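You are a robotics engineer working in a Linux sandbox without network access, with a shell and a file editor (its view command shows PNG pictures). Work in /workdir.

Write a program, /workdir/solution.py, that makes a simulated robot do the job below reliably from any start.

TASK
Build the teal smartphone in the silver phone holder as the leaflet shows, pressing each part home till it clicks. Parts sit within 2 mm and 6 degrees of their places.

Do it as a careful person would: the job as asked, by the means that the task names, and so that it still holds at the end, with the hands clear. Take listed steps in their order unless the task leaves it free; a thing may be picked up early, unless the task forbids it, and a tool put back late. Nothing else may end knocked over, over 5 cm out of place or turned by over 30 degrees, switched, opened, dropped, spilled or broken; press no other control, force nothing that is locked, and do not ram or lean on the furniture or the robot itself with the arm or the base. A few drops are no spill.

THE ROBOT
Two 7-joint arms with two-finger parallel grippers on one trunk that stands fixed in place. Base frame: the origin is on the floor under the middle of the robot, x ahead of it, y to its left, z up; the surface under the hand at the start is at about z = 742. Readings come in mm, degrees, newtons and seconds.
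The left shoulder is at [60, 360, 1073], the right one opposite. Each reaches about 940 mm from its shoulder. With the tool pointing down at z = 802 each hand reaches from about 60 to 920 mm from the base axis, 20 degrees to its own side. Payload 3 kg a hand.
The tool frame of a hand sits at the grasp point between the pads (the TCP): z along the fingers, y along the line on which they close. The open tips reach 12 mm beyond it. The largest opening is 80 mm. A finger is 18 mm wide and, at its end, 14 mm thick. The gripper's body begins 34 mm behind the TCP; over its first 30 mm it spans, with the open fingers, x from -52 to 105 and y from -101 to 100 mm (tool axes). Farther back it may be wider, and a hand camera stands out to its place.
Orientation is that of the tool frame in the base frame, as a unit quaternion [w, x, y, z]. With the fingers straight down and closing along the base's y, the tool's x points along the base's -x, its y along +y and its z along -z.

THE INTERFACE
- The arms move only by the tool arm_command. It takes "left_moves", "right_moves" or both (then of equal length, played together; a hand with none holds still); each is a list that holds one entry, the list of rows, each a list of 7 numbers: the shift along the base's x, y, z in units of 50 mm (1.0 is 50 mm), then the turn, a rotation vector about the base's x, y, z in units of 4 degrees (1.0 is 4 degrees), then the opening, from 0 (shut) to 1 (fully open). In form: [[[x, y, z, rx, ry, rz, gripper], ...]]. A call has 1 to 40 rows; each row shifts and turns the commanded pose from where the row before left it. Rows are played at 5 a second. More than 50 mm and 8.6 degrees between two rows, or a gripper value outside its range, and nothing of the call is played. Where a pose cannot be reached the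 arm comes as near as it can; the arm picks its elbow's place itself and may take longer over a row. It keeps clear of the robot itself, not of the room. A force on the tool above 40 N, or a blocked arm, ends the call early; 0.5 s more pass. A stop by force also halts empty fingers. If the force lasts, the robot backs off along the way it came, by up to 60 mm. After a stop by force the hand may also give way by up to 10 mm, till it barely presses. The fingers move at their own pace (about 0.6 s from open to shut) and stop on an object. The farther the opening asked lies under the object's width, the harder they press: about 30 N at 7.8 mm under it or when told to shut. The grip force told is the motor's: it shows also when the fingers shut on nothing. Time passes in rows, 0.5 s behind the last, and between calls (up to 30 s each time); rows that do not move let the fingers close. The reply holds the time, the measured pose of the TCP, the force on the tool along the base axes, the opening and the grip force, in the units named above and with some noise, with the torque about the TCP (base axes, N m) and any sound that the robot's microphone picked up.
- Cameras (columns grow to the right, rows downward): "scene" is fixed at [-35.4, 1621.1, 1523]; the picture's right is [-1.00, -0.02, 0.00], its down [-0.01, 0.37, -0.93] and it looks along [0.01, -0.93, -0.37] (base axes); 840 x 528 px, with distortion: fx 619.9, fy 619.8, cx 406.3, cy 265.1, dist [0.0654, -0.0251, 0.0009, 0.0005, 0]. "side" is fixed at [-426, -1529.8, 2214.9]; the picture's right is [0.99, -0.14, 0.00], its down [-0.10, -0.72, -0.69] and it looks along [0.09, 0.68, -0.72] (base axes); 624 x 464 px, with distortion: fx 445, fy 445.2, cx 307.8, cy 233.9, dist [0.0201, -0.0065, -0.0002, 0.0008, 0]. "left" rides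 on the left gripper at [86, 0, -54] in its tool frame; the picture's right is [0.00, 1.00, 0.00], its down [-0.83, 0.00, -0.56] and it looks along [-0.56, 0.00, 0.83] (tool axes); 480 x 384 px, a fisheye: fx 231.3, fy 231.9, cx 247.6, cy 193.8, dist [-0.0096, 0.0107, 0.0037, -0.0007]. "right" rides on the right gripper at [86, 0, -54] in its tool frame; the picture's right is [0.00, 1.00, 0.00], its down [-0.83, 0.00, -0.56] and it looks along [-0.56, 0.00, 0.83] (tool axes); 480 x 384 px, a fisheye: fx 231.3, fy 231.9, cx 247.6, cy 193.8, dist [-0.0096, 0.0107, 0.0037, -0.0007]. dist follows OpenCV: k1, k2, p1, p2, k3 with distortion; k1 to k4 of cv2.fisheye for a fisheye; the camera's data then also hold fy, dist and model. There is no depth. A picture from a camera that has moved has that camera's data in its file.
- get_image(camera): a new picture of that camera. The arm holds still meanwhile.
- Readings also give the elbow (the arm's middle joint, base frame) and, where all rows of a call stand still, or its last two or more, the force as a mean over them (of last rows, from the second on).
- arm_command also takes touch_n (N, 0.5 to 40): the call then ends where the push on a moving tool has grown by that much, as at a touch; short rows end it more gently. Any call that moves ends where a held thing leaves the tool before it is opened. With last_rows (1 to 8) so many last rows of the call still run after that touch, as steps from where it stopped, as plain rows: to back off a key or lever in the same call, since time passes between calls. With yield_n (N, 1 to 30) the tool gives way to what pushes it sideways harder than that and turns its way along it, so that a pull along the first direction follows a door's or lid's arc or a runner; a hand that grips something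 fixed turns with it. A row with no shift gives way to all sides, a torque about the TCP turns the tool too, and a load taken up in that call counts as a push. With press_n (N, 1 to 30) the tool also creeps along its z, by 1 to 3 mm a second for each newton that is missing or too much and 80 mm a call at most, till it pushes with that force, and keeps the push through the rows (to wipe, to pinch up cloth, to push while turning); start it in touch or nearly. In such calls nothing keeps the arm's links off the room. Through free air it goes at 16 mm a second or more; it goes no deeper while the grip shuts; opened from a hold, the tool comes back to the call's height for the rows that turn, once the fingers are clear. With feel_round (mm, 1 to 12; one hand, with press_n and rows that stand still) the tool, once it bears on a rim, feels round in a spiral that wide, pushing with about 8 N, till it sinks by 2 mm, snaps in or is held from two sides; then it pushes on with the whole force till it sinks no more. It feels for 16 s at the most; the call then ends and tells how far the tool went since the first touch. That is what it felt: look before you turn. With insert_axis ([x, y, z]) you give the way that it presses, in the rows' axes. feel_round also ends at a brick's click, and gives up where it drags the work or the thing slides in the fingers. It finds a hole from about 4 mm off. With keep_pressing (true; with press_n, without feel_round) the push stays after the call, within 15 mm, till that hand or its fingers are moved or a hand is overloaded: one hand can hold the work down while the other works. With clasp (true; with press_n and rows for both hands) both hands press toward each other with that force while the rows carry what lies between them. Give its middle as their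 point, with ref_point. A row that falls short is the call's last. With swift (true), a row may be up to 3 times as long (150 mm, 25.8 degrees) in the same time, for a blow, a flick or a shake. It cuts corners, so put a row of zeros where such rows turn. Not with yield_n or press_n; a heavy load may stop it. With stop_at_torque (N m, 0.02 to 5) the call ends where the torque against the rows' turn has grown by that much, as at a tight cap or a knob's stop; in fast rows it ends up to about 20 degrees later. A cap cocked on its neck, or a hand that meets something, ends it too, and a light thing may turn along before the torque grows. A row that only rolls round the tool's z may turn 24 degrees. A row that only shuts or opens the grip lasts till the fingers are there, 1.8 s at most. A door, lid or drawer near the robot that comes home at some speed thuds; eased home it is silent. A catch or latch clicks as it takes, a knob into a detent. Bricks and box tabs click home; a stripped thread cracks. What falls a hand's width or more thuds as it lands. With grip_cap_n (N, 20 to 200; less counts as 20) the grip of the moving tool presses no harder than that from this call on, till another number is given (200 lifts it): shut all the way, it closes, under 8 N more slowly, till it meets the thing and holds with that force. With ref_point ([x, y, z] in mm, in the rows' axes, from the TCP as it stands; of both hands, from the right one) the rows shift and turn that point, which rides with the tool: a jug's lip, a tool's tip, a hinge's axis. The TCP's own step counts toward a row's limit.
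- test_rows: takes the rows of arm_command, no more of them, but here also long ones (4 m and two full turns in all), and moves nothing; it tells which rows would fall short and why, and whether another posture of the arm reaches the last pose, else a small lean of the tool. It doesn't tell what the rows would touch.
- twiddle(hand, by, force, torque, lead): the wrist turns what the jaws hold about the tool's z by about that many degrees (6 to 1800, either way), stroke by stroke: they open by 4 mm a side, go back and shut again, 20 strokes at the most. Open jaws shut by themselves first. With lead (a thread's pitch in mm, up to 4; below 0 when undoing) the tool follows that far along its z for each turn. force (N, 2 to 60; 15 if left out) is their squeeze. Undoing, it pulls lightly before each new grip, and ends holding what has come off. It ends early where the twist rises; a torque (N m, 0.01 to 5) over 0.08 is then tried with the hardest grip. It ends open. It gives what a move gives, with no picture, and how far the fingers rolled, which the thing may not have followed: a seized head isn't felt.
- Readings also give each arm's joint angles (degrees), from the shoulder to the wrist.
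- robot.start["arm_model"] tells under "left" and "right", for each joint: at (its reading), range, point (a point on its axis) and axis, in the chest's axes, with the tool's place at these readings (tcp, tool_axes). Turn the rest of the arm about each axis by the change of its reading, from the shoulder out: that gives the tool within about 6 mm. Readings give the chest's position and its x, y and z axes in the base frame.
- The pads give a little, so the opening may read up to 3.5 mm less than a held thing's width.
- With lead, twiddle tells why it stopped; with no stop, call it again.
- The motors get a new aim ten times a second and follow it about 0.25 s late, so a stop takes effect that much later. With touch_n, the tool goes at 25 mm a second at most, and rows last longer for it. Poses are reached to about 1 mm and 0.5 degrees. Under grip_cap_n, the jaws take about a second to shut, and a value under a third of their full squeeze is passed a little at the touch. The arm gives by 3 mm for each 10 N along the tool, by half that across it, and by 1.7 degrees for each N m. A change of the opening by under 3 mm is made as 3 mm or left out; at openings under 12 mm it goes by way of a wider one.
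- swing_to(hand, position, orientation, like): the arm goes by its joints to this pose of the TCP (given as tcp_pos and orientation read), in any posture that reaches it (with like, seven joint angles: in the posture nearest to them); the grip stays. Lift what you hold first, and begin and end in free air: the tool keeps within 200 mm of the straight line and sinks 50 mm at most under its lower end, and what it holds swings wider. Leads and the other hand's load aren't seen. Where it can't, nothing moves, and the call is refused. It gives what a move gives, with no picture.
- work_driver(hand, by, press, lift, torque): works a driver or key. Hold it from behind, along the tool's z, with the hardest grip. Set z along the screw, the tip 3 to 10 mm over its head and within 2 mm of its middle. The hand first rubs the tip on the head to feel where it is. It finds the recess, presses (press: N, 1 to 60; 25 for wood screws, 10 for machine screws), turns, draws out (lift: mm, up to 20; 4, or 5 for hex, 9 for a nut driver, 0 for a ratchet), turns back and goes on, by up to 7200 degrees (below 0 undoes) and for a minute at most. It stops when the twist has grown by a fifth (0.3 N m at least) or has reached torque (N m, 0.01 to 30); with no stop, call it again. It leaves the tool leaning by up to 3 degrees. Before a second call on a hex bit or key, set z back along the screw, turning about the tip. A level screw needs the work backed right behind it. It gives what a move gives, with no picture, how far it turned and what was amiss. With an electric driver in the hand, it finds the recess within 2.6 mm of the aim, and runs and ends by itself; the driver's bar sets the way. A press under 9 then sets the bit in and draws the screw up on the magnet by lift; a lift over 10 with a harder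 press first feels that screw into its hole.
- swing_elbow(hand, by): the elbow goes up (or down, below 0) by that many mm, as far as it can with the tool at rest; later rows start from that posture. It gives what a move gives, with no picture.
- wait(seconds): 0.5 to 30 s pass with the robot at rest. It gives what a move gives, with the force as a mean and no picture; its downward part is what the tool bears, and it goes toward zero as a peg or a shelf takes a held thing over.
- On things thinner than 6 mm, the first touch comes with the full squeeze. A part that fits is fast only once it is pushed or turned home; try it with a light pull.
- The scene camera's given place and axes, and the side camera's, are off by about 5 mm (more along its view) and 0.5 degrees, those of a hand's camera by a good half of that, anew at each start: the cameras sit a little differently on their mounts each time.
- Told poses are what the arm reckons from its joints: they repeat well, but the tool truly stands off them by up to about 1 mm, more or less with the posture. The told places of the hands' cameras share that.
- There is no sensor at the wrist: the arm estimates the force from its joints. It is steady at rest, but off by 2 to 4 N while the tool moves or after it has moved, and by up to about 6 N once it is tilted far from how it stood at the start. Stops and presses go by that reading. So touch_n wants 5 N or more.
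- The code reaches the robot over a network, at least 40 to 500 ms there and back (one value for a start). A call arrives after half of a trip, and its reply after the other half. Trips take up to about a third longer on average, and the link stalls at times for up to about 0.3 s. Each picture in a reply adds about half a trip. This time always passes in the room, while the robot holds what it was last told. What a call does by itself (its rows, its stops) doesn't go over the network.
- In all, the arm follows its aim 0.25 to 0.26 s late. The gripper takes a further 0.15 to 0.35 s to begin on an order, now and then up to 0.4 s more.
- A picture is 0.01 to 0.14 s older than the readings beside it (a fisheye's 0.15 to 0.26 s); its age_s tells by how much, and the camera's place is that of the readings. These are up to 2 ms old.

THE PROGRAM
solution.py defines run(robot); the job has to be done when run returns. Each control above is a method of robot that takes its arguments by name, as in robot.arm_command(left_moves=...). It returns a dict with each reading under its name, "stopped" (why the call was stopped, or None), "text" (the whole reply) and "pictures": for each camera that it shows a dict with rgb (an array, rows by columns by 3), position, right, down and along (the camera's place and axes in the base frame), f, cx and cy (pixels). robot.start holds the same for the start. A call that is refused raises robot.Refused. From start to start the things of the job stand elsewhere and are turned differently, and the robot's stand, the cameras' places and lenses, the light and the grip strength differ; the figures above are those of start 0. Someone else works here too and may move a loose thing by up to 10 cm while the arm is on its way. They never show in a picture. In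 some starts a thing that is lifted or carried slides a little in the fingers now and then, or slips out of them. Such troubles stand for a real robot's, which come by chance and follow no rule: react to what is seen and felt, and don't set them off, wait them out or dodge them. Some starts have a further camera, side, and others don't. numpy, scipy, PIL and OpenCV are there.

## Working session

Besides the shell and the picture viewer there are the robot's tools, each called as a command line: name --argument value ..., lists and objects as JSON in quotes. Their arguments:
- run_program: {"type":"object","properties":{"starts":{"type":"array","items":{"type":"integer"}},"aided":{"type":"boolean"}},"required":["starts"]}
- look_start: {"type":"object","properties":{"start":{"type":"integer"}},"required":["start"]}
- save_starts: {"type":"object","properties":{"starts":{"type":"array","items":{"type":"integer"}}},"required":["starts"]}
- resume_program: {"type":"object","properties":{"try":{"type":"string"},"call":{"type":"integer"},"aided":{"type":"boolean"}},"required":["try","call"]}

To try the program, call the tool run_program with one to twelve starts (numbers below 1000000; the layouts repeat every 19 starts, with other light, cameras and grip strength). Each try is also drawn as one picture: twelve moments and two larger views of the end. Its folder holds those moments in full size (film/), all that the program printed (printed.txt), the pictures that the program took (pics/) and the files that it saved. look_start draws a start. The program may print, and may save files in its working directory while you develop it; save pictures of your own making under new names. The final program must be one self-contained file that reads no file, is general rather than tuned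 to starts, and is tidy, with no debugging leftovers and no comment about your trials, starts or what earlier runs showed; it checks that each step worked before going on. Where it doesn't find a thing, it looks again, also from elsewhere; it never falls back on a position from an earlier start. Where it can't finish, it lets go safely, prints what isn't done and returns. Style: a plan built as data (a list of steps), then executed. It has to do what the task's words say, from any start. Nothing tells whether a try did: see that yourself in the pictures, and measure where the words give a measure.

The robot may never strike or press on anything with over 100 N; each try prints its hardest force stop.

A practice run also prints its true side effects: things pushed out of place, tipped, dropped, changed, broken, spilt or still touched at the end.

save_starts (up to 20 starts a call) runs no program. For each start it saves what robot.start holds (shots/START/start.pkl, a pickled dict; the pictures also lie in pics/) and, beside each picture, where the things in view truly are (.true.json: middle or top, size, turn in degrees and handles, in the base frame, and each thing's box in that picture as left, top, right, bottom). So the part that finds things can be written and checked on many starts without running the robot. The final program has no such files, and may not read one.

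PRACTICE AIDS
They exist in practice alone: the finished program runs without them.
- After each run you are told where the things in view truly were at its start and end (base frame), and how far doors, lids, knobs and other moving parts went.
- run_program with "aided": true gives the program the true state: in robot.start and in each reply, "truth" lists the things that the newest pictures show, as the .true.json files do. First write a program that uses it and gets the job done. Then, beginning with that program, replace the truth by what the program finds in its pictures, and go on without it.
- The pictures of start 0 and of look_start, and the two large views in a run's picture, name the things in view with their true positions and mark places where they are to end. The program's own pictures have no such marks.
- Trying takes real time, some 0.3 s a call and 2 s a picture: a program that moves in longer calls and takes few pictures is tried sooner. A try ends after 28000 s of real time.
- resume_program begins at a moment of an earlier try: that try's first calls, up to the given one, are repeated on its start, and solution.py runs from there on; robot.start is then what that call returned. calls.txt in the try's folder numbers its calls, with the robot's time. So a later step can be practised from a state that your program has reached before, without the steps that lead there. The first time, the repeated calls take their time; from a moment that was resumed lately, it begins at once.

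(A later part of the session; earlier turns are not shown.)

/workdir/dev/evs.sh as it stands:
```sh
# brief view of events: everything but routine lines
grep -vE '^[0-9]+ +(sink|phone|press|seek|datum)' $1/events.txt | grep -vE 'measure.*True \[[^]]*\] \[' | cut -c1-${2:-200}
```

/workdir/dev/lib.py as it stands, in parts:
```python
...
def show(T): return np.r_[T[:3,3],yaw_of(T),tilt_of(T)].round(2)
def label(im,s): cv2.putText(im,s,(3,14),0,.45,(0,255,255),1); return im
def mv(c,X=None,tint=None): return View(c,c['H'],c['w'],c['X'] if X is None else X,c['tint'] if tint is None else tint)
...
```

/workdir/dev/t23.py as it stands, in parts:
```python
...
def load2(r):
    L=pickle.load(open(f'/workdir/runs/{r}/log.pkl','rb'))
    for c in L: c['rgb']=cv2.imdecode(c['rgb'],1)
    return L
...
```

```bash
cd /workdir/dev; cat src/d_fit.py src/e_search.py
```

```text
# ---------------------------------------------------------------- fitting things to pictures

LENS_FIELD = 1.0
COLOUR_STIFFNESS = 0.3
NOISE_FACTOR = 20
OPPONENTS = np.array([[0.58, 0.58, 0.58], [1.8, -1.8, 0], [1.0, 1.0, -2.0]], np.float32).T

Match = namedtuple("Match", "normal pull score likeness")
Fit = namedtuple("Fit", "pose score likeness normal")


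def finger_corners(opening):
    """The corners of each finger's tip and of its flaring root, in the hand's axes."""
    for side in (-1, 1):
        edges = side * (opening / 2 + np.array([0, 14, 7, 28]))
        yield grid((-9.5, 9.5), edges[:2], (0, 19))
        yield np.r_[grid((-10, 10), edges[1:3], (15,)), grid((-11, 11), edges[2:], (33, 50))]


class View:
    """A hand camera's picture, with the poses of hand and camera and the pixels that show the room."""

    def __init__(self, picture, hand, opening, correction, tint):
        self.rgb = (picture["rgb"] * tint).astype(np.float32)
        self.focal = np.array([picture["f"], picture["fy"]])
        self.centre = np.array([picture["cx"], picture["cy"]])
        self.bend = np.r_[np.asarray(picture["dist"])[::-1], 1.0]
        axes = Rotation.from_matrix(np.transpose([picture["right"], picture["down"], picture["along"]]))
        self.hand, self.camera = hand, rigid(axes.as_matrix(), picture["position"]) @ correction
        pixels = np.indices(self.rgb.shape[:2])[::-1].transpose(1, 2, 0)
        rays = self.rays(pixels) @ hand[:3, :3]
        in_field = np.linalg.norm((pixels - self.centre) / self.focal, axis=2) < LENS_FIELD
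        self.clear = in_field & (rays[..., 0] < -2.05 * rays[..., 2])
        for corners in finger_corners(opening):
            self.clear &= ~self.outline(apply(hand, corners), 3)

    def project(self, points):
        local = (points - self.camera[:3, 3]) @ self.camera[:3, :3]
        off_axis = np.maximum(np.hypot(local[..., 0], local[..., 1]), 1e-9)
        angle = np.arctan2(off_axis, local[..., 2])
        scale = angle * np.polyval(self.bend, np.minimum(angle, 1.5) ** 2) / off_axis
        return local[..., :2] * scale[..., None] * self.focal + self.centre

    def rays(self, pixels):
        flat = (pixels - self.centre) / self.focal
        angle = bent = np.maximum(np.hypot(flat[..., 0], flat[..., 1]), 1e-9)
        for _ in range(3):
            angle = bent / np.polyval(self.bend, angle ** 2)
        local = np.concatenate([flat * (np.sin(angle) / bent)[..., None], np.cos(angle)[..., None]], axis=-1)
        return local @ self.camera[:3, :3].T

    def on_plane(self, pixels, frame, z):
        """Where the pixels' rays meet the plane at height z of a frame."""
        rays, eye = self.rays(pixels), self.camera[:3, 3]
        reach = (z - (eye - frame[:3, 3]) @ frame[:3, 2]) / np.minimum(rays @ frame[:3, 2], -1e-3)
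        return eye + rays * reach[..., None]

    def outline(self, points, margin):
        """Mask of the points' convex hull in the picture."""
        mask = np.zeros(self.rgb.shape[:2], np.uint8)
        hull = cv2.convexHull(np.round(self.project(points)).astype(np.int32))
        cv2.fillPoly(mask, [hull], 1)
        cv2.polylines(mask, [hull], True, 1, 2 * margin)
        return mask > 0

    def painted(self, things):
        return paint(things, (), np.array(self.clear.shape[::-1]), self.project, self.camera[:3, 3])

    def imagined(self, things):
        """The picture that those things alone would give."""
        canvas, faces = self.painted(things)
        return smoothed(usual_colours(faces)[canvas], 0.8)

    def without(self, things, margin):
        """The same view with the pixels that show those things ruled out."""
        view = copy.copy(self)
        view.clear = self.clear & (cv2.dilate(self.painted(things)[0], np.ones((2 * margin + 1,) * 2)) == 0)
        return view

    def share_seen(self, points):
        pixels = np.clip(self.project(points).astype(int), -1, self.clear.shape[::-1]) + 1
        return float(np.pad(self.clear, 1)[pixels[:, 1], pixels[:, 0]].mean())


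def paint(things, backdrop, size, project, eye):
    """A picture of face numbers, and each number's face: its colour, its facing and whether it is of the things."""
    strokes, faces = [], {("ground", None, False): 0}
    for thing in [*backdrop, *things]:
        shape, frame = thing.part.shape, thing.pose
        corners = project(apply(frame, shape.points[::3]))
        if (corners.max(axis=0) < -size / 2).any() or (corners.min(axis=0) > 1.5 * size).any():
            continue
        base = frame[2, 3] + (shape.points[:, :2] @ frame[2, :2]).max()
        quarters, own = round((yaw_of(frame) - yaw_of(things[0].pose)) / 90), thing in things
        for height, order, colour, facing, rings in shape.strokes(
                lambda points: project(apply(frame, points)), apply(inverse(frame), eye), size):
            face = colour, None if facing is None else (facing + quarters) % 4, own
            strokes.append((base + height, order, faces.setdefault(face, len(faces)), rings))
    canvas = np.zeros(size[::-1], np.uint8)
    for _, _, number, rings in sorted(strokes, key=lambda stroke: stroke[:2]):
        cv2.fillPoly(canvas, rings, number, cv2.LINE_8, 4)
    return canvas, list(faces)


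def usual_colours(faces):
    return np.array([np.multiply(COLOURS[colour], 1.0 if facing is None else SIDE_SHADE)
                     for colour, facing, _ in faces], np.float32)


def coverage(view, things, backdrop, around, margin):
    """The window round some points, the faces that show in it, and each face's share of each pixel."""
    pixels = view.project(around)
    low = np.maximum(np.floor(pixels.min(axis=0)).astype(int) - margin, 0)
    high = np.minimum(np.ceil(pixels.max(axis=0)).astype(int) + margin, view.clear.shape[::-1])
    width, height = high - low
    if min(width, height) < 2 * margin:
        return None
    fine = 3 if width * height > 10000 else 5
    canvas, faces = paint(things, backdrop, (high - low) * fine,
                          lambda points: (view.project(points) - low + 0.5) * fine - 0.5, view.camera[:3, 3])
    shown = np.bincount(canvas.ravel(), minlength=len(faces)) > 0
    cells = np.add.outer(np.arange(height * fine) // fine * width, np.arange(width * fine) // fine)
    counts = np.bincount((cells * shown.sum() + (np.cumsum(shown) - 1)[canvas]).ravel(), minlength=width * height * shown.sum())
    shares = counts.reshape(height, width, -1).astype(np.float32) / fine ** 2
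    return np.s_[low[1]:high[1], low[0]:high[0]], list(itertools.compress(faces, shown)), shares


def smoothed(stack, sigma):
    return cv2.GaussianBlur(stack, (2 * int(2.5 * sigma + 0.5) + 1,) * 2, sigma).reshape(stack.shape) if sigma else stack


def compare(view, things, backdrop=(), soften=0.0, focus=None):
    """How things agree with a picture, and which twist about the first of them would improve that.

    The pixels near their edges count, or all within the hull of the focus points. The score is the share
    of the picture's detail that is explained when each face may take any colour, so that the light matters
    little; the likeness is that share when each face has its usual colour.
    """
    reach = int(4 + 2 * soften)
    points = np.concatenate([thing.points() for thing in things])
    drawn = coverage(view, things, backdrop, points if focus is None else focus, reach + 2)
    if drawn is None:
        return None
    window, faces, shares = drawn
    own = np.array([face[2] for face in faces])
    body = shares[..., own].sum(axis=2, keepdims=True)
    if focus is None:
        tones = shares @ (own * np.arange(1, len(faces) + 1)).astype(np.float32)
        flat = cv2.morphologyEx(tones, cv2.MORPH_GRADIENT, np.ones((2, 2))) < 0.2
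        used = view.clear[window] & (cv2.distanceTransform(flat.astype(np.uint8), cv2.DIST_L2, 3) < reach)
    else:
        used = view.clear[window] & view.outline(focus, 1)[window]
    if used.sum() < 40 or not own.any():
        return None
    blur = float(np.hypot(0.8, soften))
    basis = smoothed(np.dstack([shares, smoothed(body, 3.0) * (1 - body)]), blur)
    weight, box = used.astype(np.float32)[..., None], (2 * reach + 1,) * 2
    spread = cv2.blur(weight, box)[used][:, None]

    def detail(stack):
        return stack[used] - cv2.blur(stack * weight, box).reshape(stack.shape)[used] / spread

    picture, pattern = detail(smoothed(view.rgb[window], soften)), detail(basis)
    usual = np.r_[usual_colours(faces), [np.multiply(COLOURS["ground"], -0.3)]].astype(np.float32)
    expected, seen = pattern @ usual @ OPPONENTS, picture @ OPPONENTS
    gain = float(np.clip((expected * seen).sum() / ((expected ** 2).sum() + 1), 0.45, 1.8))
    likeness = 1 - float(((seen - gain * expected) ** 2).sum() / ((seen ** 2).sum() + 1))
    trust, ridge = np.ones((len(picture), 1), np.float32), COLOUR_STIFFNESS * np.eye(len(usual))
    for _ in range(2):
        weighted = pattern * trust
        gram = inverse(weighted.T @ pattern + ridge)
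        colours = (gram @ (weighted.T @ picture + COLOUR_STIFFNESS * gain * usual)).astype(np.float32)
        error = picture - pattern @ colours
        misfit = (error ** 2).mean(axis=1, keepdims=True)
        trust = 1 / (1 + misfit / (9 * np.median(misfit) + 4))
    score = 1 - float((error ** 2).sum() / ((picture ** 2).sum() + 1))

    model, frame = basis @ colours, things[0].pose
    moves = np.minimum(8 * smoothed(body, blur), 1)
    slopes = detail(moves * np.dstack([np.gradient(model, axis=1), np.gradient(model, axis=0)]))
    rows, columns = np.nonzero(used)
    depth = 0.7 * apply(inverse(frame), points)[:, 2].max()
    spots = view.on_plane(np.c_[columns + window[1].start, rows + window[0].start], frame, depth)
    here = view.project(spots)
    shifts = np.stack([view.project(spots + 0.1 * axis) - here for axis in np.eye(3)], axis=2) * 10
    turns = np.cross((spots - frame[:3, 3])[:, None], shifts) * np.radians(1)
    flow = np.concatenate([shifts, turns], axis=2).astype(np.float32)
    change = -(slopes[:, :3, None] * flow[:, None, 0] + slopes[:, 3:, None] * flow[:, None, 1])
    absorbed = ((pattern * trust).T @ change.reshape(len(change), -1)).reshape(-1, 3, 6)
    trusted = (change * trust[..., None]).reshape(-1, 6)
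    normal = trusted.T @ change.reshape(-1, 6) - sum(absorbed[:, c].T @ gram @ absorbed[:, c] for c in range(3))
    noise = NOISE_FACTOR * (float((trust * misfit).mean()) + 1) * (1 + soften) ** 2
    return Match(normal / noise, trusted.T @ error.ravel() / noise, score, likeness)


def slide(before, after, thing):
    """By how many rows of pixels a held thing has moved between two views of the same hand."""
    rows, columns = np.nonzero(before.outline(thing.points(), 0) & before.clear)
    shifts, costs = np.arange(-12, 13), []
    for shift in shifts:
        moved = after.rgb[np.clip(rows + shift, 0, len(after.rgb) - 1), columns]
        change = np.log((moved + 20) / (before.rgb[rows, columns] + 20))
        costs.append(np.abs((change - np.median(change)) @ OPPONENTS).mean())
    return abs(shifts[np.argmin(costs)])


def carried(things, frame):
    """The things moved together, so that the first comes to the frame."""
    motion = frame @ inverse(things[0].pose)
    return [Thing(thing.part, motion @ thing.pose) for thing in things]


def fit(views, things, slack, backdrop=(), softens=(2.0, 1.0, 0.0), expected=None):
    """Refines the pose of things that move together, in all views at once.

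    The slack tells how far each of the six freedoms may be from the expected pose, in that pose's axes.
    """
    frame = things[0].pose
    expected = frame if expected is None else expected
    axes = np.kron(np.eye(2), expected[:3, :3])
    prior = axes @ np.diag(1 / np.square(slack)) @ axes.T
    for soften in softens:
        for _ in range(8):
            matches = [match for view in views if (match := compare(view, carried(things, frame), backdrop, soften))]
            if not matches:
                return Fit(things[0].pose, 0.0, 0.0, np.zeros((6, 6)))
            normal = sum(match.normal for match in matches)
            step = np.linalg.solve(normal + prior, sum(match.pull for match in matches) + prior @ twist_between(frame, expected))
            size = np.linalg.norm(step[:3]) + np.radians(np.linalg.norm(step[3:])) * things[0].part.shape.radius
            frame = nudged(frame, step * min(1.0, (1.5 + 1.5 * soften) / max(size, 1e-9)))
            if size < 0.07 + 0.15 * soften:
                break
    return Fit(frame, float(np.mean([m.score for m in matches])), float(np.mean([m.likeness for m in matches])), normal)


# ---------------------------------------------------------------- searching pictures

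TABLE = 742.0
LEAFLET_LEAN = 58.0
MOUNT_PLAY = np.array([3, 3, 3, 0.3, 0.3, 0.3])
FIXED = 0.01
SPECK_STRENGTH = 0.045
LEAST_MERIT, LEAST_GAIN = 0.55, 0.15

Sighting = namedtuple("Sighting", "merit pose")


def merit_of(sighting):
    return sighting.merit


def tones_of(rgb):
    """How colours differ from that of the bare mat, in lightness and two hues."""
    return np.log((rgb + 20) / np.add(COLOURS["ground"], 20)).astype(np.float32) @ OPPONENTS


class Chart:
    """Views put together as seen from straight above, on the plane of a level frame. Rows run along its y."""

    def __init__(self, views, frame, width, length, pixel):
        xs, ys = (np.arange(-size / 2, size / 2, pixel) for size in (width, length))
        self.views, self.frame, self.pixel = views, frame, pixel
        self.spots = apply(frame, grid(xs, ys, [0])).reshape(len(xs), len(ys), 3).transpose(1, 0, 2)
        self.maps, self.weights = [], []
        for view in views:
            self.maps.append(np.ascontiguousarray(view.project(self.spots), np.float32))
            clear = cv2.remap(view.clear.astype(np.float32), self.maps[-1], None, cv2.INTER_LINEAR) > 0.99
            self.weights.append(clear * (150 ** 2 / ((self.spots - view.camera[:3, 3]) ** 2).sum(axis=2)) ** 6)
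        self.seen = sum(self.weights) > 0
        self.tones = self.merged(view.rgb for view in views)

    def merged(self, pictures):
        """The chart's tones from one picture for each view. The nearest camera counts most."""
        total = sum(cv2.remap(smoothed(rgb, 0.3 * (self.pixel - 1)), pixels, None, cv2.INTER_LINEAR) * weight[..., None]
                    for rgb, pixels, weight in zip(pictures, self.maps, self.weights))
        return tones_of(total / np.maximum(sum(self.weights), 1e-30)[..., None]) * self.seen[..., None]

    def pattern(self, part, yaw):
        """The tones that a part would have on the chart, and where it would cover it."""
        fine, size = 3, 2 * int(part.shape.radius / self.pixel) + 11
        canvas, faces = paint([Thing(part, pose(yaw=yaw))], (), np.full(2, size * fine),
                              lambda points: (points @ self.frame[:3, :2] / self.pixel + size / 2) * fine - 0.5, np.array([0, 0, 1e6]))
        rgb = cv2.resize(usual_colours(faces)[canvas], (size, size), interpolation=cv2.INTER_AREA)
        mask = (canvas[1::fine, 1::fine] > 0).astype(np.float32)
        return tones_of(smoothed(rgb, 0.8)) * mask[..., None], mask

    def peaks(self, values, least):
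        """Rows and columns of the values' local peaks, the highest first."""
        spacing = 2 * int(10 / self.pixel) + 1
        found = np.argwhere((values == cv2.dilate(values, np.ones((spacing, spacing)))) & (values > least) & self.seen)
        return sorted(map(tuple, found), key=lambda peak: -values[peak])

    def sightings(self, part, known):
        """The poses in which the part explains the chart better than the known things alone, the best first."""
        unexplained = ((self.tones - self.merged(view.imagined(known) for view in self.views)) ** 2).sum(axis=2)
        power, yaws, scores = (self.tones ** 2).sum(axis=2), np.arange(0, 360 / part.symmetry, 6), []
        for yaw in yaws:
            pattern, mask = self.pattern(part, yaw)
            before = cv2.filter2D(unexplained, -1, mask)
            after = (cv2.filter2D(power, -1, mask) + (pattern ** 2).sum()
                     - 2 * sum(cv2.filter2D(self.tones[..., c], -1, pattern[..., c]) for c in range(3)))
            around = cv2.filter2D(unexplained, -1, cv2.dilate(mask, np.ones((7, 7))) - mask)
            scores.append((before - after) / (before + after + around))
        best, which = np.max(scores, axis=0), np.argmax(scores, axis=0)
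        return [Sighting(best[peak], pose(*self.spots[peak], yaws[which[peak]])) for peak in self.peaks(best, 0.05)]

    def specks(self):
        """Spots where something small stands out from all that surrounds it."""
        coded = np.clip(self.tones * (30, 90, 90) + 128, 0, 255).astype(np.uint8)
        contrast = (coded.astype(np.float32) - cv2.medianBlur(coded, 2 * int(22 / self.pixel) + 1)) / 60
        strength = smoothed(np.minimum(np.linalg.norm(contrast, axis=2), 0.5) * self.seen, 3 / self.pixel)
        radius = round(14 / self.pixel)
        ring = cv2.circle(np.zeros((2 * radius + 1,) * 2, np.uint8), (radius, radius), radius, 1)
        return [self.spots[peak] for peak in self.peaks(strength - cv2.dilate(strength, ring), SPECK_STRENGTH)]

    def mat(self):
        """The outline of the largest stretch in the mat's colour."""
        tones = smoothed(self.tones, 1.5)
        bare = self.seen & (np.abs(tones[..., 1:]) < 0.15).all(axis=2) & (tones[..., 0] > -0.9)
        bare = cv2.morphologyEx(bare.astype(np.uint8), cv2.MORPH_OPEN, np.ones((5, 5)))
        labels = cv2.connectedComponents(bare)[1]
        return cv2.convexHull(self.spots[labels == np.bincount(labels[labels > 0]).argmax(), :2].astype(np.float32))


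def best_views(views, thing, count=2):
    """The nearest views that show most of a thing."""
    points = thing.points()[::4]
    ranked = sorted(((view.share_seen(points) ** 2 / np.linalg.norm(view.camera[:3, 3] - thing.pose[:3, 3]), index)
                     for index, view in enumerate(views)), reverse=True)
    return [views[index] for worth, index in ranked[:count] if worth > 0.5 * ranked[0][0]]


def resting(part, frame, supports):
    """The pose in which the part comes to lie when it is lowered from a level frame onto the things and the table."""
    local = part.shape.underside
    tops = np.max([np.full(len(local), TABLE), *(thing.tops(apply(frame, local)) for thing in supports)], axis=0)
    slopes = (-0.7, 0.7)
    z, along_x, along_y = linprog([1, 0, 0], -np.c_[np.ones(len(local)), local[:, :2]], -tops, bounds=[(TABLE, None), slopes, slopes]).x
    return pose(*frame[:2, 3], z, yaw_of(frame)) @ rigid(turn(np.degrees(np.arctan([along_y, -along_x, 0]))))


def surroundings(part, frame):
    """Points that span a little more than the part at that pose."""
    return apply(frame, part.shape.points * (1.2, 1.2, 1))


def judged(views, things, known, focus, soften=0.0):
    """The first thing's pose, with how well the things explain all pixels in the focus."""
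    matches = [match for view in views if (match := compare(view, things, known, soften, focus))]
    return Sighting(float(np.mean([match.score + match.likeness for match in matches] or [0])), things[0].pose)


def lying_pose(views, part, sighted, known):
    """Fits a part sighted at some level: on the table and on the things there, and turned either way round.
    The merit is nil where the known things alone explain the pictures as well."""
    views = best_views(views, Thing(part, sighted))
    if not views:
        return Sighting(0.0, sighted)

    def at_level(z):
        spot = views[0].on_plane(views[0].project(sighted[:3, 3]), np.eye(4), z + 0.7 * part.shape.height)
        return pose(*spot[:2], z, yaw_of(sighted))

    def fitted(start):
        z, tilt = FIXED if start[2, 3] < TABLE + 0.5 else 2, FIXED if part.small or tilt_of(start) < 1 else 4
        found = fit(views, [Thing(part, start)], (8, 8, z, tilt, tilt, 8), known, (1.5, 0.0) if part.small else (4.0, 2.0, 0.0))
        return judged(views, [Thing(part, found.pose)], known, focus)

    level = resting(part, sighted, known)[2, 3]
    starts = [at_level(TABLE)] + [resting(part, at_level(level), known)] * bool(level > TABLE + 1)
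    focus = np.concatenate([surroundings(part, start) for start in starts])
    best = max(map(fitted, starts), key=merit_of)
    width, length = bounds(part.shape.points[:, :2])[2:]
    turns = [] if part.symmetry > 1 else [90, 180, 270] if 0.7 < width / length < 1.4 else [180]
    best = max([best, *(fitted(best.pose @ pose(yaw=yaw)) for yaw in turns)], key=merit_of)
    return best if best.merit > judged(views, known, (), focus).merit + LEAST_GAIN else best._replace(merit=0.0)


def identify(views, frame):
    """The small thing near a level frame, with the merit and pose of each kind of part that it might be."""
    merits, kinds = {}, SMALL_PARTS
    for _ in range(2):
        focus = apply(frame, np.r_[np.c_[disc(28), np.zeros(20)], np.c_[disc(28), np.full(20, 7)]])
        for part in kinds:
            turned = [Thing(part, pose(*frame[:3, 3], yaw)) for yaw in np.arange(0, 360 / part.symmetry, 30)]
            start = max(turned, key=lambda thing: judged(views, [thing], (), focus, 1.0).merit)
            found = fit(views, [start], (4, 4, FIXED, FIXED, FIXED, 20), softens=(1.5, 0.0))
            seen = np.mean([view.share_seen(apply(found.pose, part.shape.points)) for view in views])
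            merits[part] = Sighting(seen * judged(views, [Thing(part, found.pose)], (), focus).merit, found.pose)
        kinds = sorted(merits, key=lambda part: -merits[part].merit)[:4]
        frame = merits[kinds[0]].pose
    return Thing(kinds[0], frame, merits)


def mat_tint(views):
    """The gains that give the mat, which covers most of the table in front of the robot, its usual colour."""
    chart = Chart(views, pose(560, -50, TABLE), 300, 600, 3)
    ground = np.array(COLOURS["ground"])
    return ground / ((ground + 20) * np.exp(np.median(chart.tones[chart.seen], axis=0) @ inverse(OPPONENTS)) - 20)


def find_holder(views):
    sightings = Chart(views, pose(600, -50, TABLE + 9), 560, 760, 3).sightings(HOLDER, [])[:3]
    fits = [fit(views, [Thing(HOLDER, at_height(sighting.pose, TABLE))], (10, 10, FIXED, FIXED, FIXED, 8)) for sighting in sightings]
    return max([Sighting(0.0, None), *(Sighting(found.score + found.likeness, found.pose) for found in fits)], key=merit_of)


def find_leaflet(views, holder):
    """The leaflet's foot is a long edge from mat to white beyond the top of the holder."""
    edges = []
    for yaw in np.arange(-24, 25, 2):
        chart = Chart(views, holder.pose @ pose(yaw=yaw) @ pose(y=190), 1000, 220, 2.5)
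        white = chart.tones @ np.float32([0.5, 0, -0.7])
        step = np.clip(white[4:] - white[:-4], -0.1, 0.3) * chart.seen[4:] * chart.seen[:-4]
        step *= np.exp(-(chart.tones[:-4] ** 2 @ np.float32([1, 10, 10])))
        strength = cv2.blur(step, (int(420 / chart.pixel), 1), borderType=cv2.BORDER_CONSTANT)
        row, column = np.unravel_index(strength.argmax(), strength.shape)
        edges.append((strength.max(), *chart.spots[row + 2, column], yaw_of(chart.frame) + 90))
    strength, *foot = max(edges)
    return Sighting(strength, pose(*foot) @ rigid(turn([0, -LEAFLET_LEAN, 0])))


def calibrate(views, holder):
    """The correction of a camera's mount with which all its views agree on the holder, and the holder's pose."""
    correction, place = np.eye(4), holder.pose
    for softens in ((4.0, 2.0, 1.0), (1.0, 0.0)):
        sights = []
        for view in views:
            found = fit([view], [Thing(HOLDER, place)], (8, 8, 3, 0.6, 0.6, 3), softens=softens)
            values, vectors = np.linalg.eigh(found.normal)
            root = np.sqrt(np.maximum(values, 0))[:, None] * vectors.T
            sights.append((view.camera, inverse(view.camera) @ found.pose, root))

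        def errors(x):
            misses = [root @ twist_between(camera @ nudged(np.eye(4), x[:6]) @ seen, pose(x[6], x[7], TABLE, x[8]))
                      for camera, seen, root in sights]
            return np.concatenate([*misses, twist_between(np.eye(4), correction @ nudged(np.eye(4), x[:6])) / MOUNT_PLAY])

        best = least_squares(errors, np.r_[np.zeros(6), place[:2, 3], yaw_of(place)], loss="soft_l1", f_scale=2).x
        change, place = nudged(np.eye(4), best[:6]), pose(best[6], best[7], TABLE, best[8])
        correction = correction @ change
        for view in views:
            view.camera = view.camera @ change
    return correction, place
```

```bash
cd /workdir; ls runs | tail -30; sh dev/evs.sh runs/021_start1 230 | sed -n 1,200p
```

```text
015_start2
015_start6
016_start1
016_start11
016_start12
016_start14
016_start15
016_start17
016_start3
016_start5
016_start8
016_start9
017_start0
017_start3
018_start14
018_start2
018_start5
018_start8
019_start2
020_start2
021_start1
021_start10
021_start13
021_start16
021_start18
021_start4
021_start7
021_start9
10 cal left [ 0.87  0.31  5.71 -0.32 -0.24  0.34] [530.8, -128.7, 742.0, -90.2, 0.0] [694.0, -134.0, 742.0, -0.2, 58.0]
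16 cal right [ 0.   -1.63 -5.31 -0.24  0.19  0.09] [531.0, -129.6, 742.0, -90.1, 0.0] [694.0, -134.0, 742.0, -0.2, 58.0]
31   gather [('lens c', 487.0, -230.0, 1.33), ('headph', 629.0, -249.0, 1.67), ('lens c', 518.0, -240.0, 1.44), ('wide c', 437.0, -289.0, 1.36), ('finger', 658.0, 40.0, 1.35), ('lens c', 558.0, -322.0, 1.54), ('radio ', 585.0, -20
31 == phone frame t 194.8 real 336 n 92
33   pick phone frame cost 0.3 hold [0.0, 0.0, 1.3, -90.0, 0.0] seatyaw -90 60.0 68.0 w 58.9
37   measure left phone  > phone frame True [0.0, 1.49, 0.27] ('SEAT', [-0.0, -0.4, 0.2, 0.2, 0.1], 'off 0.38') ([530.0, -130.0], 756.0, -90.0, 0)
37 == charging board t 294.5 real 383 n 137
39   pick charging board cost 0.5 hold [0.0, -4.4, 3.1, -90.0, 0.0] seatyaw -90 7.5 15.5 w 7.0
43   measure left chargi > charging board True [0.0, 1.31, 0.54] ('SEAT', [-0.1, -0.1, 1.1, -0.6, 0.3], 'off 0.20') ([475.0, -129.0], 760.0, -91.0, 0)
43 == main board t 365.0 real 425 n 187
45   pick main board cost 0.3 hold [0.5, -10.0, 3.2, 0.0, 0.0] seatyaw 0 14.0 22.0 w 12.9
49   measure left main b > main board True [-0.31, 1.35, 0.29] ('SEAT', [0.3, 0.2, 1.4, 0.2, 0.3], 'off 0.40') ([566.0, -130.0], 760.0, -90.0, 0)
49 == earpiece t 445.3 real 480 n 238
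51   pick earpiece cost 0.6 hold [0.0, 0.0, 2.1, 0.0, 0.0] seatyaw 180 7.4 15.4 w 6.2
53   slide 1
55   measure right earpie > earpiece True [1.76, -0.36, 0.33] ('SEAT', [0.2, -0.3, 1.3, -179.8, 0.1], 'off 0.36') ([592.0, -130.0], 760.0, -90.0, 0)
55 == radio shield t 542.0 real 536 n 305
57   pick radio shield cost 0.1 hold [-1.0, 0.0, 1.3, 0.0, 0.0] seatyaw 180 14.0 22.0 w 12.9
61   measure right radio  > radio shield True [1.59, 1.37, 0.29] ('SEAT', [0.4, -0.2, 1.4, -179.9, 0.4], 'off 0.47') ([556.0, -147.0], 762.0, 90.0, 0)
61 == processor shield t 627.5 real 586 n 368
63   pick processor shield cost 0.1 hold [0.0, 0.0, 0.4, -90.0, 0.0] seatyaw False 16.0 24.0 w 14.8
63   put down [511.8, 30.4, 787.1, -4.2, 0.1]
65   pick processor shield cost 0.1 hold [0.0, 0.0, 1.3, 0.0, 0.0] seatyaw 180 14.0 22.0 w 12.9
69   measure right proces > processor shield True [1.47, 1.01, 0.43] ('SEAT', [0.2, -0.3, 1.2, 179.2, 0.4], 'off 0.40') ([555.0, -115.0], 762.0, 89.0, 0)
69 == wide camera t 758.0 real 655 n 462
71   ! move the right hand was stopped: stopped in row 1 (right hand): the force on the tool passed its limit at 40 N (the readings are from after the stop); the commanded pose is now the measured one
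71   ! sink the right hand was stopped: stopped in row 1 (right hand): the force on the tool passed its limit at 40 N (the readings are from after the stop); the commanded pose is now the measured one
71   ! grasp the right hand was stopped: stopped in row 1 (right hand): the force on the tool passed its limit at 40 N (the readings are from after the stop); the commanded pose is now the measured one
73   gather [('lens c', 518.0, -239.0, 1.68)]
73   pick wide camera cost 0.1 hold [0.0, 0.0, 1.3, 0.0, 0.0] seatyaw 90 11.0 19.0 w 9.8
77   measure right wide c > wide camera True [0.62, 1.66, 0.06] ('SEAT', [-0.4, 0.1, 1.1, 90.5, 0.3], 'off 0.44') ([576.0, -130.0], 762.0, 0.0, 0)
77 == main camera t 864.7 real 714 n 534
79   pick main camera cost 1.6 hold [3.2, 0.0, 3.7, 0.0, 0.0] seatyaw 180 13.0 21.0 w 12.1
83   measure right main c > main camera True [0.0, 1.49, 0.14] ('SEAT', [-0.5, 0.1, 1.2, 177.8, 0.4], 'off 0.56') ([577.0, -114.0], 762.0, -180.0, 0)
83 == zoom camera t 943.1 real 761 n 587
85   pick zoom camera cost 1.6 hold [-3.2, 0.0, 3.7, 0.0, 0.0] seatyaw 180 14.0 22.0 w 12.9
89   measure right zoom c > zoom camera True [1.58, 0.99, 0.28] ('SEAT', [0.4, -0.2, 1.3, -179.8, 0.4], 'off 0.40') ([577.0, -147.0], 762.0, -90.0, 0)
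89 == loudspeaker t 1031.0 real 818 n 650
91   pick loudspeaker cost 0.0 hold [0.0, 0.0, 1.3, 0.0, 0.0] seatyaw 180 15.0 23.0 w 14.0
95   measure right loudsp > loudspeaker True [1.68, 0.75, 0.33] ('SEAT', [-0.0, 0.1, 1.5, 179.4, 0.2], 'off 0.12') ([476.0, -115.0], 762.0, 90.0, 0)
95 == vibration unit t 1113.9 real 866 n 708
97   pick vibration unit cost 1.1 hold [4.5, -0.0, 1.3, 180.0, 0.0] seatyaw 180 14.0 22.0 w 12.9
101   measure right vibrat > vibration unit True [1.65, 0.41, 0.32] ('SEAT', [0.1, 0.3, 1.5, -0.6, 0.3], 'off 0.27') ([476.0, -139.0], 762.0, -90.0, 0)
101 == headphone port t 1197.5 real 912 n 765
103   pick headphone port cost 0.0 hold [0.0, 0.0, 0.4, -90.0, 0.0] seatyaw False 7.0 15.0 w 5.9
103   put down [430.8, -248.7, 787.2, 61.8, 0.4]
105   pick headphone port cost 0.7 hold [4.5, -0.0, 1.3, 180.0, 0.0] seatyaw 180 13.0 21.0 w 12.1
107   slide 1
109   measure right headph > headphone port True [1.68, 0.32, 0.67] ('SEAT', [-0.2, 0.3, 1.4, -0.2, 0.3], 'off 0.33') ([476.0, -149.0], 762.0, -90.0, 0)
109 == battery t 1333.1 real 1008 n 860
111   pick battery cost 2.1 hold [-0.0, -4.5, 2.6, 90.0, 0.0] seatyaw 90 52.0 60.0 w 51.5
115   measure right batter > battery True [-1.37, 1.35, 0.32] ('SEAT', [-0.6, 0.1, 1.0, -0.1, 0.4], 'off 0.55') ([516.0, -129.0], 760.0, -90.0, 0)
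115 == back cover t 1413.0 real 1072 n 908
117   pick back cover cost 0.7 hold [0.0, -4.0, 3.0, -90.0, 0.0] seatyaw -90 60.0 68.0 w 59.3
121   measure left back c > back cover True [0.18, 1.27, -0.97] ('SEAT', [-0.6, -0.4, 1.8, -0.4, 0.3], 'off 0.78') ([530.0, -130.0], 760.0, -90.0, 0)
121 == lens cap t 1513.0 real 1163 n 964
123   ! grasp the fingers did not close on it squarely
125   ! grasp the fingers did not close on it squarely
127   gather [('lens c', 470.0, -222.0, 1.24)]
127   measure right lens c > lens cap False [-6.39, -3.32, -30.86] [518.6, -243.3, 742.4, 18.6, 0.0] ([486.0, -231.0], 742.0, 99.0, 0)
131   gather [('earpie', 749.0, 284.0, 0.56)]
133   pick lens cap cost 0.0 hold [0.0, 0.0, 1.3, 60.0, 0.0] seatyaw 165 12 20.0 w 10.5
137   measure right lens c > lens cap True [0.0, 1.62, 0.17] ('SEAT', [-0.3, -0.1, 2.3, 96.2, 0.1], 'off 0.27') ([577.0, -129.0], 771.0, -74.0, 0)
137 == lens cap t 1721.9 real 1342 n 1073
139   measure right lens c > radio shield False [-4.78, -6.64, -6.92] [514.7, -241.0, 742.9, 156.9, 0.0] 
145   ! grasp the fingers did not close on it squarely
147   ! grasp the fingers did not close on it squarely
149   ! grasp the fingers did not close on it squarely
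151   ! grasp the fingers did not close on it squarely
153   ! grasp the fingers did not close on it squarely
155   ! grasp the fingers did not close on it squarely
157   ! grasp the fingers did not close on it squarely
159   ! grasp the fingers did not close on it squarely
161   ! grasp the fingers did not close on it squarely
163   ! grasp the fingers did not close on it squarely
165   ! grasp the fingers did not close on it squarely
167   ! grasp the fingers did not close on it squarely
169   ! grasp the fingers did not close on it squarely
171   ! grasp the fingers did not close on it squarely
```

```bash
cd /workdir; grep -nE '^(12[1-9]|13[0-3]) ' runs/021_start1/events.txt | cut -c1-260; sed -n '1,3p' runs/021_start1/calls.txt; awk '/get_image/{n++} n>=122 && n<=126' runs/021_start1/calls.txt | cut -c1-260 | head -80
```

```text
167:121    phone [ 1.11 -0.47  0.01] [-0.26 -0.39  0.35]
168:121   measure left back c > back cover True [0.18, 1.27, -0.97] ('SEAT', [-0.6, -0.4, 1.8, -0.4, 0.3], 'off 0.78') ([530.0, -130.0], 760.0, -90.0, 0)
169:121   press [0.0, -4.0, 10.0, -90.0, 0.0] 0
170:121    sink 5.2/1 4.8/-0 4.6/3 4.5/5 4.4/7 4.3/11 4.3/14 4.0/18 3.1/21snap xy [ 0.4 -0.5] F [ 0. -0.]
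171:121 == lens cap t 1513.0 real 1163 n 964
172:123   measure right lens c > lens cap True [0.35, 1.68, 0.0] [517.0, -239.7, 742.0, -11.1, 0.0] ([516.0, -241.0], 742.0, -32.0, 0)
173:123    sink 7.1/-0 6.2/-0 4.9/-0 4.9/2 4.8/6 xy [0.6 0.6] F [-0.  0.]
174:123   ! grasp the fingers did not close on it squarely
175:125   measure right lens c > lens cap True [-3.86, 1.65, 0.0] [518.9, -244.1, 742.0, 12.8, 0.0] ([518.0, -245.0], 742.0, -8.0, 0)
176:125    sink 7.7/0 6.1/0 5.6/1 4.7/3 4.6/7 xy [-0.5 -0.1] F [-2. -1.]
177:125   ! grasp the fingers did not close on it squarely
178:127   gather [('lens c', 470.0, -222.0, 1.24)]
179:127   measure right lens c > lens cap False [-6.39, -3.32, -30.86] [518.6, -243.3, 742.4, 18.6, 0.0] ([486.0, -231.0], 742.0, 99.0, 0)
180:131   gather [('earpie', 749.0, 284.0, 0.56)]
181:131   seek lens cap False [([556.0, -322.0], 742.0, -101.0, 0), ([486.0, -231.0], 742.0, 99.0, 0), ([469.0, -223.0], 742.0, 94.0, 0)]
182:133   measure right lens c > lens cap True [0.32, 1.69, 0.0] [557.2, -321.7, 742.0, -13.0, 0.0] ([556.0, -322.0], 742.0, -101.0, 0)
183:133    sink 9.0/-0 8.0/0 6.9/0 6.1/0 4.5/1 4.4/3 4.4/7 xy [0.5 0.5] F [1. 2.]
184:133   pick lens cap cost 0.0 hold [0.0, 0.0, 1.3, 60.0, 0.0] seatyaw 165 12 20.0 w 10.5
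1 1.1 s arm_command
2 2.1 s arm_command
3 4.4 s arm_command
1088 1527.7 s get_image
1089 1531.5 s arm_command
1090 1532.6 s arm_command
1091 1532.8 s get_image
1092 1547.1 s arm_command
1093 1549.2 s arm_command
1094 1550.1 s arm_command
1095 1551.0 s arm_command
1096 1551.9 s arm_command
1097 1552.8 s arm_command
1098 1553.7 s arm_command
1099 1554.5 s arm_command
1100 1555.5 s arm_command
1101 1556.3 s arm_command
1102 1557.2 s arm_command
1103 1558.1 s arm_command
1104 1559.0 s arm_command
1105 1559.9 s arm_command
1106 1561.6 s arm_command
1107 1563.3 s arm_command
1108 1565.0 s arm_command
1109 1569.2 s arm_command
1110 1570.3 s arm_command
1111 1570.5 s get_image
1112 1574.3 s arm_command
1113 1575.4 s arm_command
1114 1575.6 s get_image
1115 1586.7 s arm_command
1116 1588.8 s arm_command
1117 1589.7 s arm_command
1118 1590.5 s arm_command
1119 1591.4 s arm_command
1120 1592.3 s arm_command
1121 1593.2 s arm_command
1122 1594.1 s arm_command
1123 1595.0 s arm_command
1124 1595.9 s arm_command
1125 1596.8 s arm_command
1126 1597.7 s arm_command
1127 1598.6 s arm_command
1128 1599.5 s arm_command
1129 1600.4 s arm_command
1130 1602.3 s arm_command
1131 1604.0 s arm_command
1132 1605.4 s arm_command
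1133 1609.8 s arm_command
1134 1610.9 s arm_command
1135 1611.1 s get_image
1136 1614.9 s arm_command
1137 1616.0 s arm_command
```

```bash
cd /workdir/dev; cat > t30.py <<'E'
from t23 import *
r=sys.argv[1]; L=load2(r); ims=[]
for k in map(int,sys.argv[2:]):
    c=L[k]; im=c['rgb'][:,:,::-1].copy(); v=mv(c)
    for t in c['truth'] or []:
        if 'cap' in t['name']:
            print(k,t['name'],t['centre'],t['foot_top_z'],t['yaw'],t['tilt'])
    ims.append(label(cv2.resize(im[60:330,90:400],None,fx=1.7,fy=1.7,interpolation=cv2.INTER_CUBIC),'%d %s'%(k,c['hand'])))
    print(k,show(c['H']))
rows=[np.hstack(ims[i:i+3]) for i in range(0,len(ims),3)]
cv2.imwrite('/workdir/v/a.png',np.vstack(rows))
E
python t30.py 021_start1 121 122 123 124 125 126
```

```text
121 lens cap [556.0, -322.0, 744.0] [742.0, 746.0] -101.0 0
121 lens cap [486.0, -231.0, 744.0] [742.0, 746.0] 99.0 0
121 lens cap [516.0, -241.0, 744.0] [742.0, 746.0] -32.0 0
121 [ 517.28 -238.71  787.2    29.8     0.11]
122 lens cap [556.0, -322.0, 744.0] [742.0, 746.0] -101.0 0
122 lens cap [486.0, -231.0, 744.0] [742.0, 746.0] 99.0 0
122 lens cap [516.0, -241.0, 744.0] [742.0, 746.0] -32.0 0
122 [ 518.07 -238.65  786.8   -59.75    0.26]
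123 lens cap [556.0, -322.0, 744.0] [742.0, 746.0] -101.0 0
123 lens cap [486.0, -231.0, 744.0] [742.0, 746.0] 99.0 0
123 lens cap [518.0, -245.0, 744.0] [742.0, 746.0] -8.0 0
123 [ 517.27 -239.25  786.9   119.49    0.26]
124 lens cap [556.0, -322.0, 744.0] [742.0, 746.0] -101.0 0
124 lens cap [486.0, -231.0, 744.0] [742.0, 746.0] 99.0 0
124 lens cap [518.0, -245.0, 744.0] [742.0, 746.0] -8.0 0
124 [ 517.08 -239.41  787.2    29.66    0.11]
125 lens cap [556.0, -322.0, 744.0] [742.0, 746.0] -101.0 0
125 lens cap [486.0, -231.0, 744.0] [742.0, 746.0] 99.0 0
125 lens cap [469.0, -223.0, 744.0] [742.0, 746.0] 94.0 0
125 [ 519.01 -244.18  786.9   119.33    0.11]
126 lens cap [556.0, -322.0, 744.0] [742.0, 746.0] -101.0 0
126 lens cap [486.0, -231.0, 744.0] [742.0, 746.0] 99.0 0
126 lens cap [469.0, -223.0, 744.0] [742.0, 746.0] 94.0 0
126 [ 519.55 -244.31  787.2    28.96    0.26]
```

View /workdir/v/a.png

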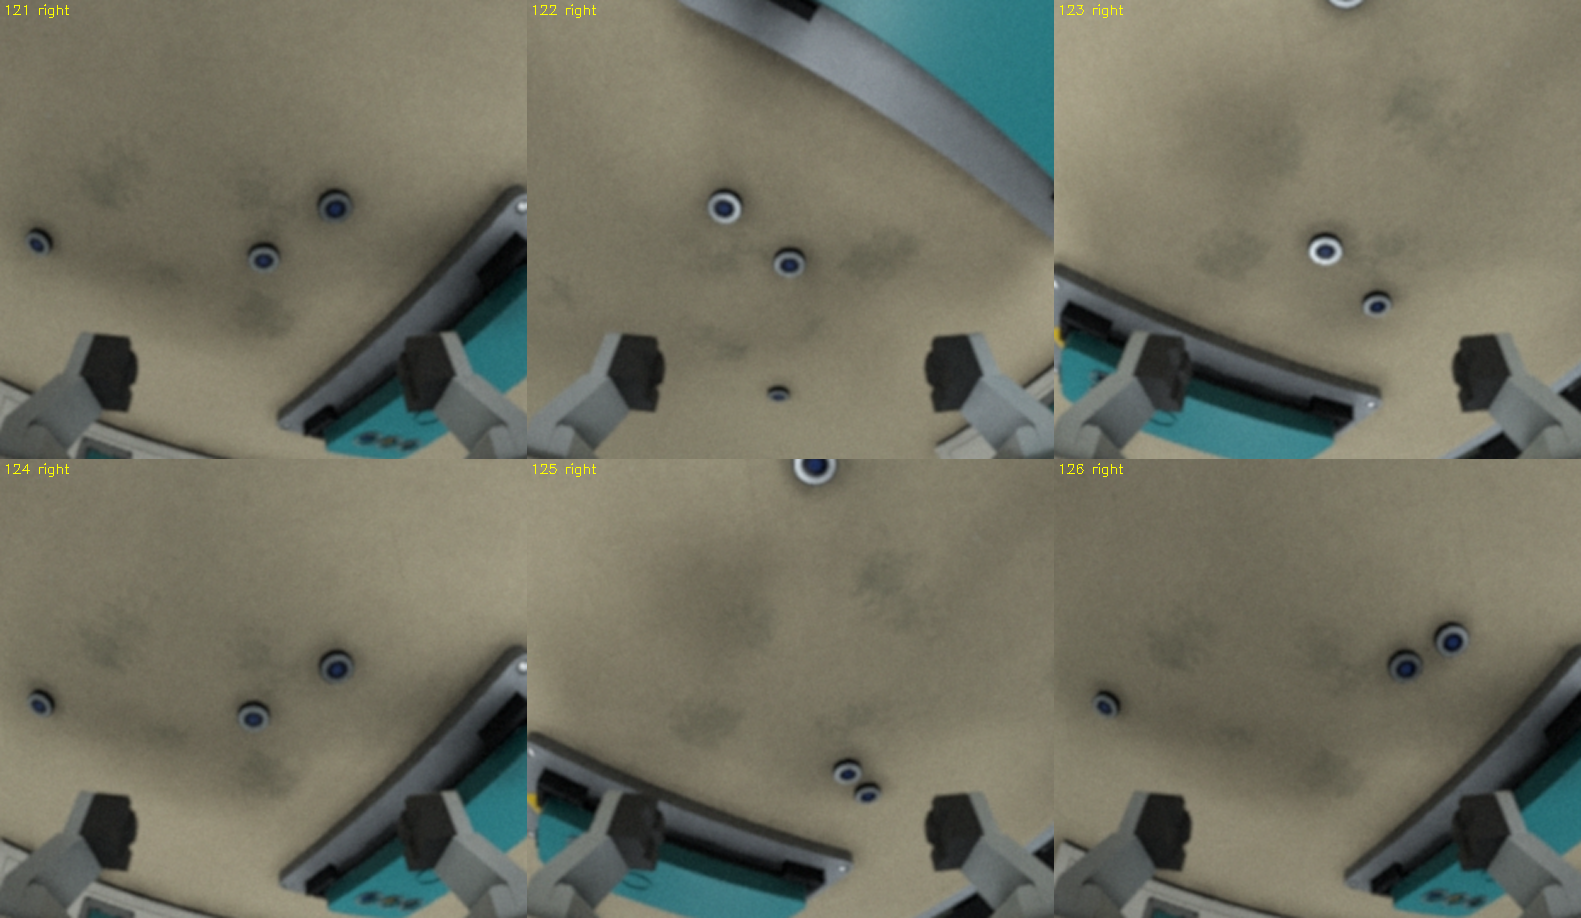

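```bash
cd /workdir; awk '/get_image/{n++} n>=71 && n<=71' runs/021_start1/calls.txt | cut -c1-260 | head -40; grep -nE '^(69|7[0-3]) ' runs/021_start1/events.txt | cut -c1-260; ls runs/021_start1 runs/021_start1/film; cat runs/021_start1/printed.txt | cut -c1-250 | head -20
```

```text
535 768.5 s get_image
536 774.3 s arm_command
537 776.3 s arm_command
538 777.2 s arm_command
539 778.1 s arm_command
540 779.0 s arm_command
541 779.9 s arm_command
542 780.8 s arm_command
543 781.7 s arm_command
544 782.6 s arm_command
545 783.5 s arm_command
546 784.4 s arm_command
547 785.3 s arm_command
548 786.1 s arm_command
549 787.2 s arm_command
550 788.7 s arm_command
551 791.8 s arm_command
552 792.9 s arm_command
76:69    phone [0.03 0.14 0.08] [-0.2  -0.24  0.01]
77:69   measure right proces > processor shield True [1.47, 1.01, 0.43] ('SEAT', [0.2, -0.3, 1.2, 179.2, 0.4], 'off 0.40') ([555.0, -115.0], 762.0, 89.0, 0)
78:69   press [0.0, 0.0, 4.1, 180.0, 0.0] 0
79:69    sink 5.6/-0 4.6/1 4.5/4 4.4/6 4.2/11 3.1/14snap xy [0.9 0. ] F [ 0. -1.]
80:69 == wide camera t 758.0 real 655 n 462
81:71   measure right wide c > wide camera True [0.07, 1.45, 0.0] [436.1, -288.7, 742.0, 69.0, 0.0] ([435.0, -289.0], 742.0, 69.0, 0)
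82:71   ! move the right hand was stopped: stopped in row 1 (right hand): the force on the tool passed its limit at 40 N (the readings are from after the stop); the commanded pose is now the measured one
83:71   ! sink the right hand was stopped: stopped in row 1 (right hand): the force on the tool passed its limit at 40 N (the readings are from after the stop); the commanded pose is now the measured one
84:71   ! grasp the right hand was stopped: stopped in row 1 (right hand): the force on the tool passed its limit at 40 N (the readings are from after the stop); the commanded pose is now the measured one
85:73   gather [('lens c', 518.0, -239.0, 1.68)]
86:73   measure right wide c > wide camera True [0.0, 1.66, 0.0] [435.7, -288.7, 742.0, 68.7, 0.0] ([435.0, -289.0], 742.0, 69.0, 0)
87:73    sink 11.4/-0 10.4/0 8.8/-0 8.0/-0 6.4/0 5.1/-0 4.4/-0 4.3/3 4.3/7 xy [ 0.2 -0. ] F [-1. -3.]
88:73   pick wide camera cost 0.1 hold [0.0, 0.0, 1.3, 0.0, 0.0] seatyaw 90 11.0 19.0 w 9.8
runs/021_start1:
calls.txt
events.txt
film
film.png
log.pkl
pics
printed.txt
solution.py

runs/021_start1/film:
00_0s.png
01_63s.png
02_119s.png
03_190s.png
04_336s.png
05_528s.png
06_804s.png
07_989s.png
08_1223s.png
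09_1507s.png
10_1855s.png
11_2197s.png
wide camera: the right hand was stopped: stopped in row 1 (right hand): the force on the tool passed its limit at 40 N (the readings are from after the stop); the commanded pose is now the measured one; trying again
lens cap: the fingers did not close on it squarely; trying again
lens cap: the fingers did not close on it squarely; trying again
lens cap: the fingers did not close on it squarely; trying again
lens cap: the fingers did not close on it squarely; trying again
lens cap: the fingers did not close on it squarely; trying again
lens cap: the fingers did not close on it squarely; trying again
lens cap: the fingers did not close on it squarely; trying again
lens cap: the fingers did not close on it squarely; trying again
lens cap: the fingers did not close on it squarely; trying again
lens cap: the fingers did not close on it squarely; trying again
lens cap: the fingers did not close on it squarely; trying again
lens cap: the fingers did not close on it squarely; trying again
lens cap: the fingers did not close on it squarely; trying again
lens cap: the fingers did not close on it squarely; trying again
lens cap: the fingers did not close on it squarely; trying again
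lens cap: the fingers did not close on it squarely; trying again
Giving up: the lens cap did not go home
Not fitted: lens cap, lens cap, fingerprint reader
phon:6 char:6 main:6 earp:6 radi:6 proc:8 wide:8 main:6 zoom:6 loud:6 vibr:6 head:8 batt:6 back:6 lens:16 {'snap': 14} t 2196.8 real 1896 cpu 327
```

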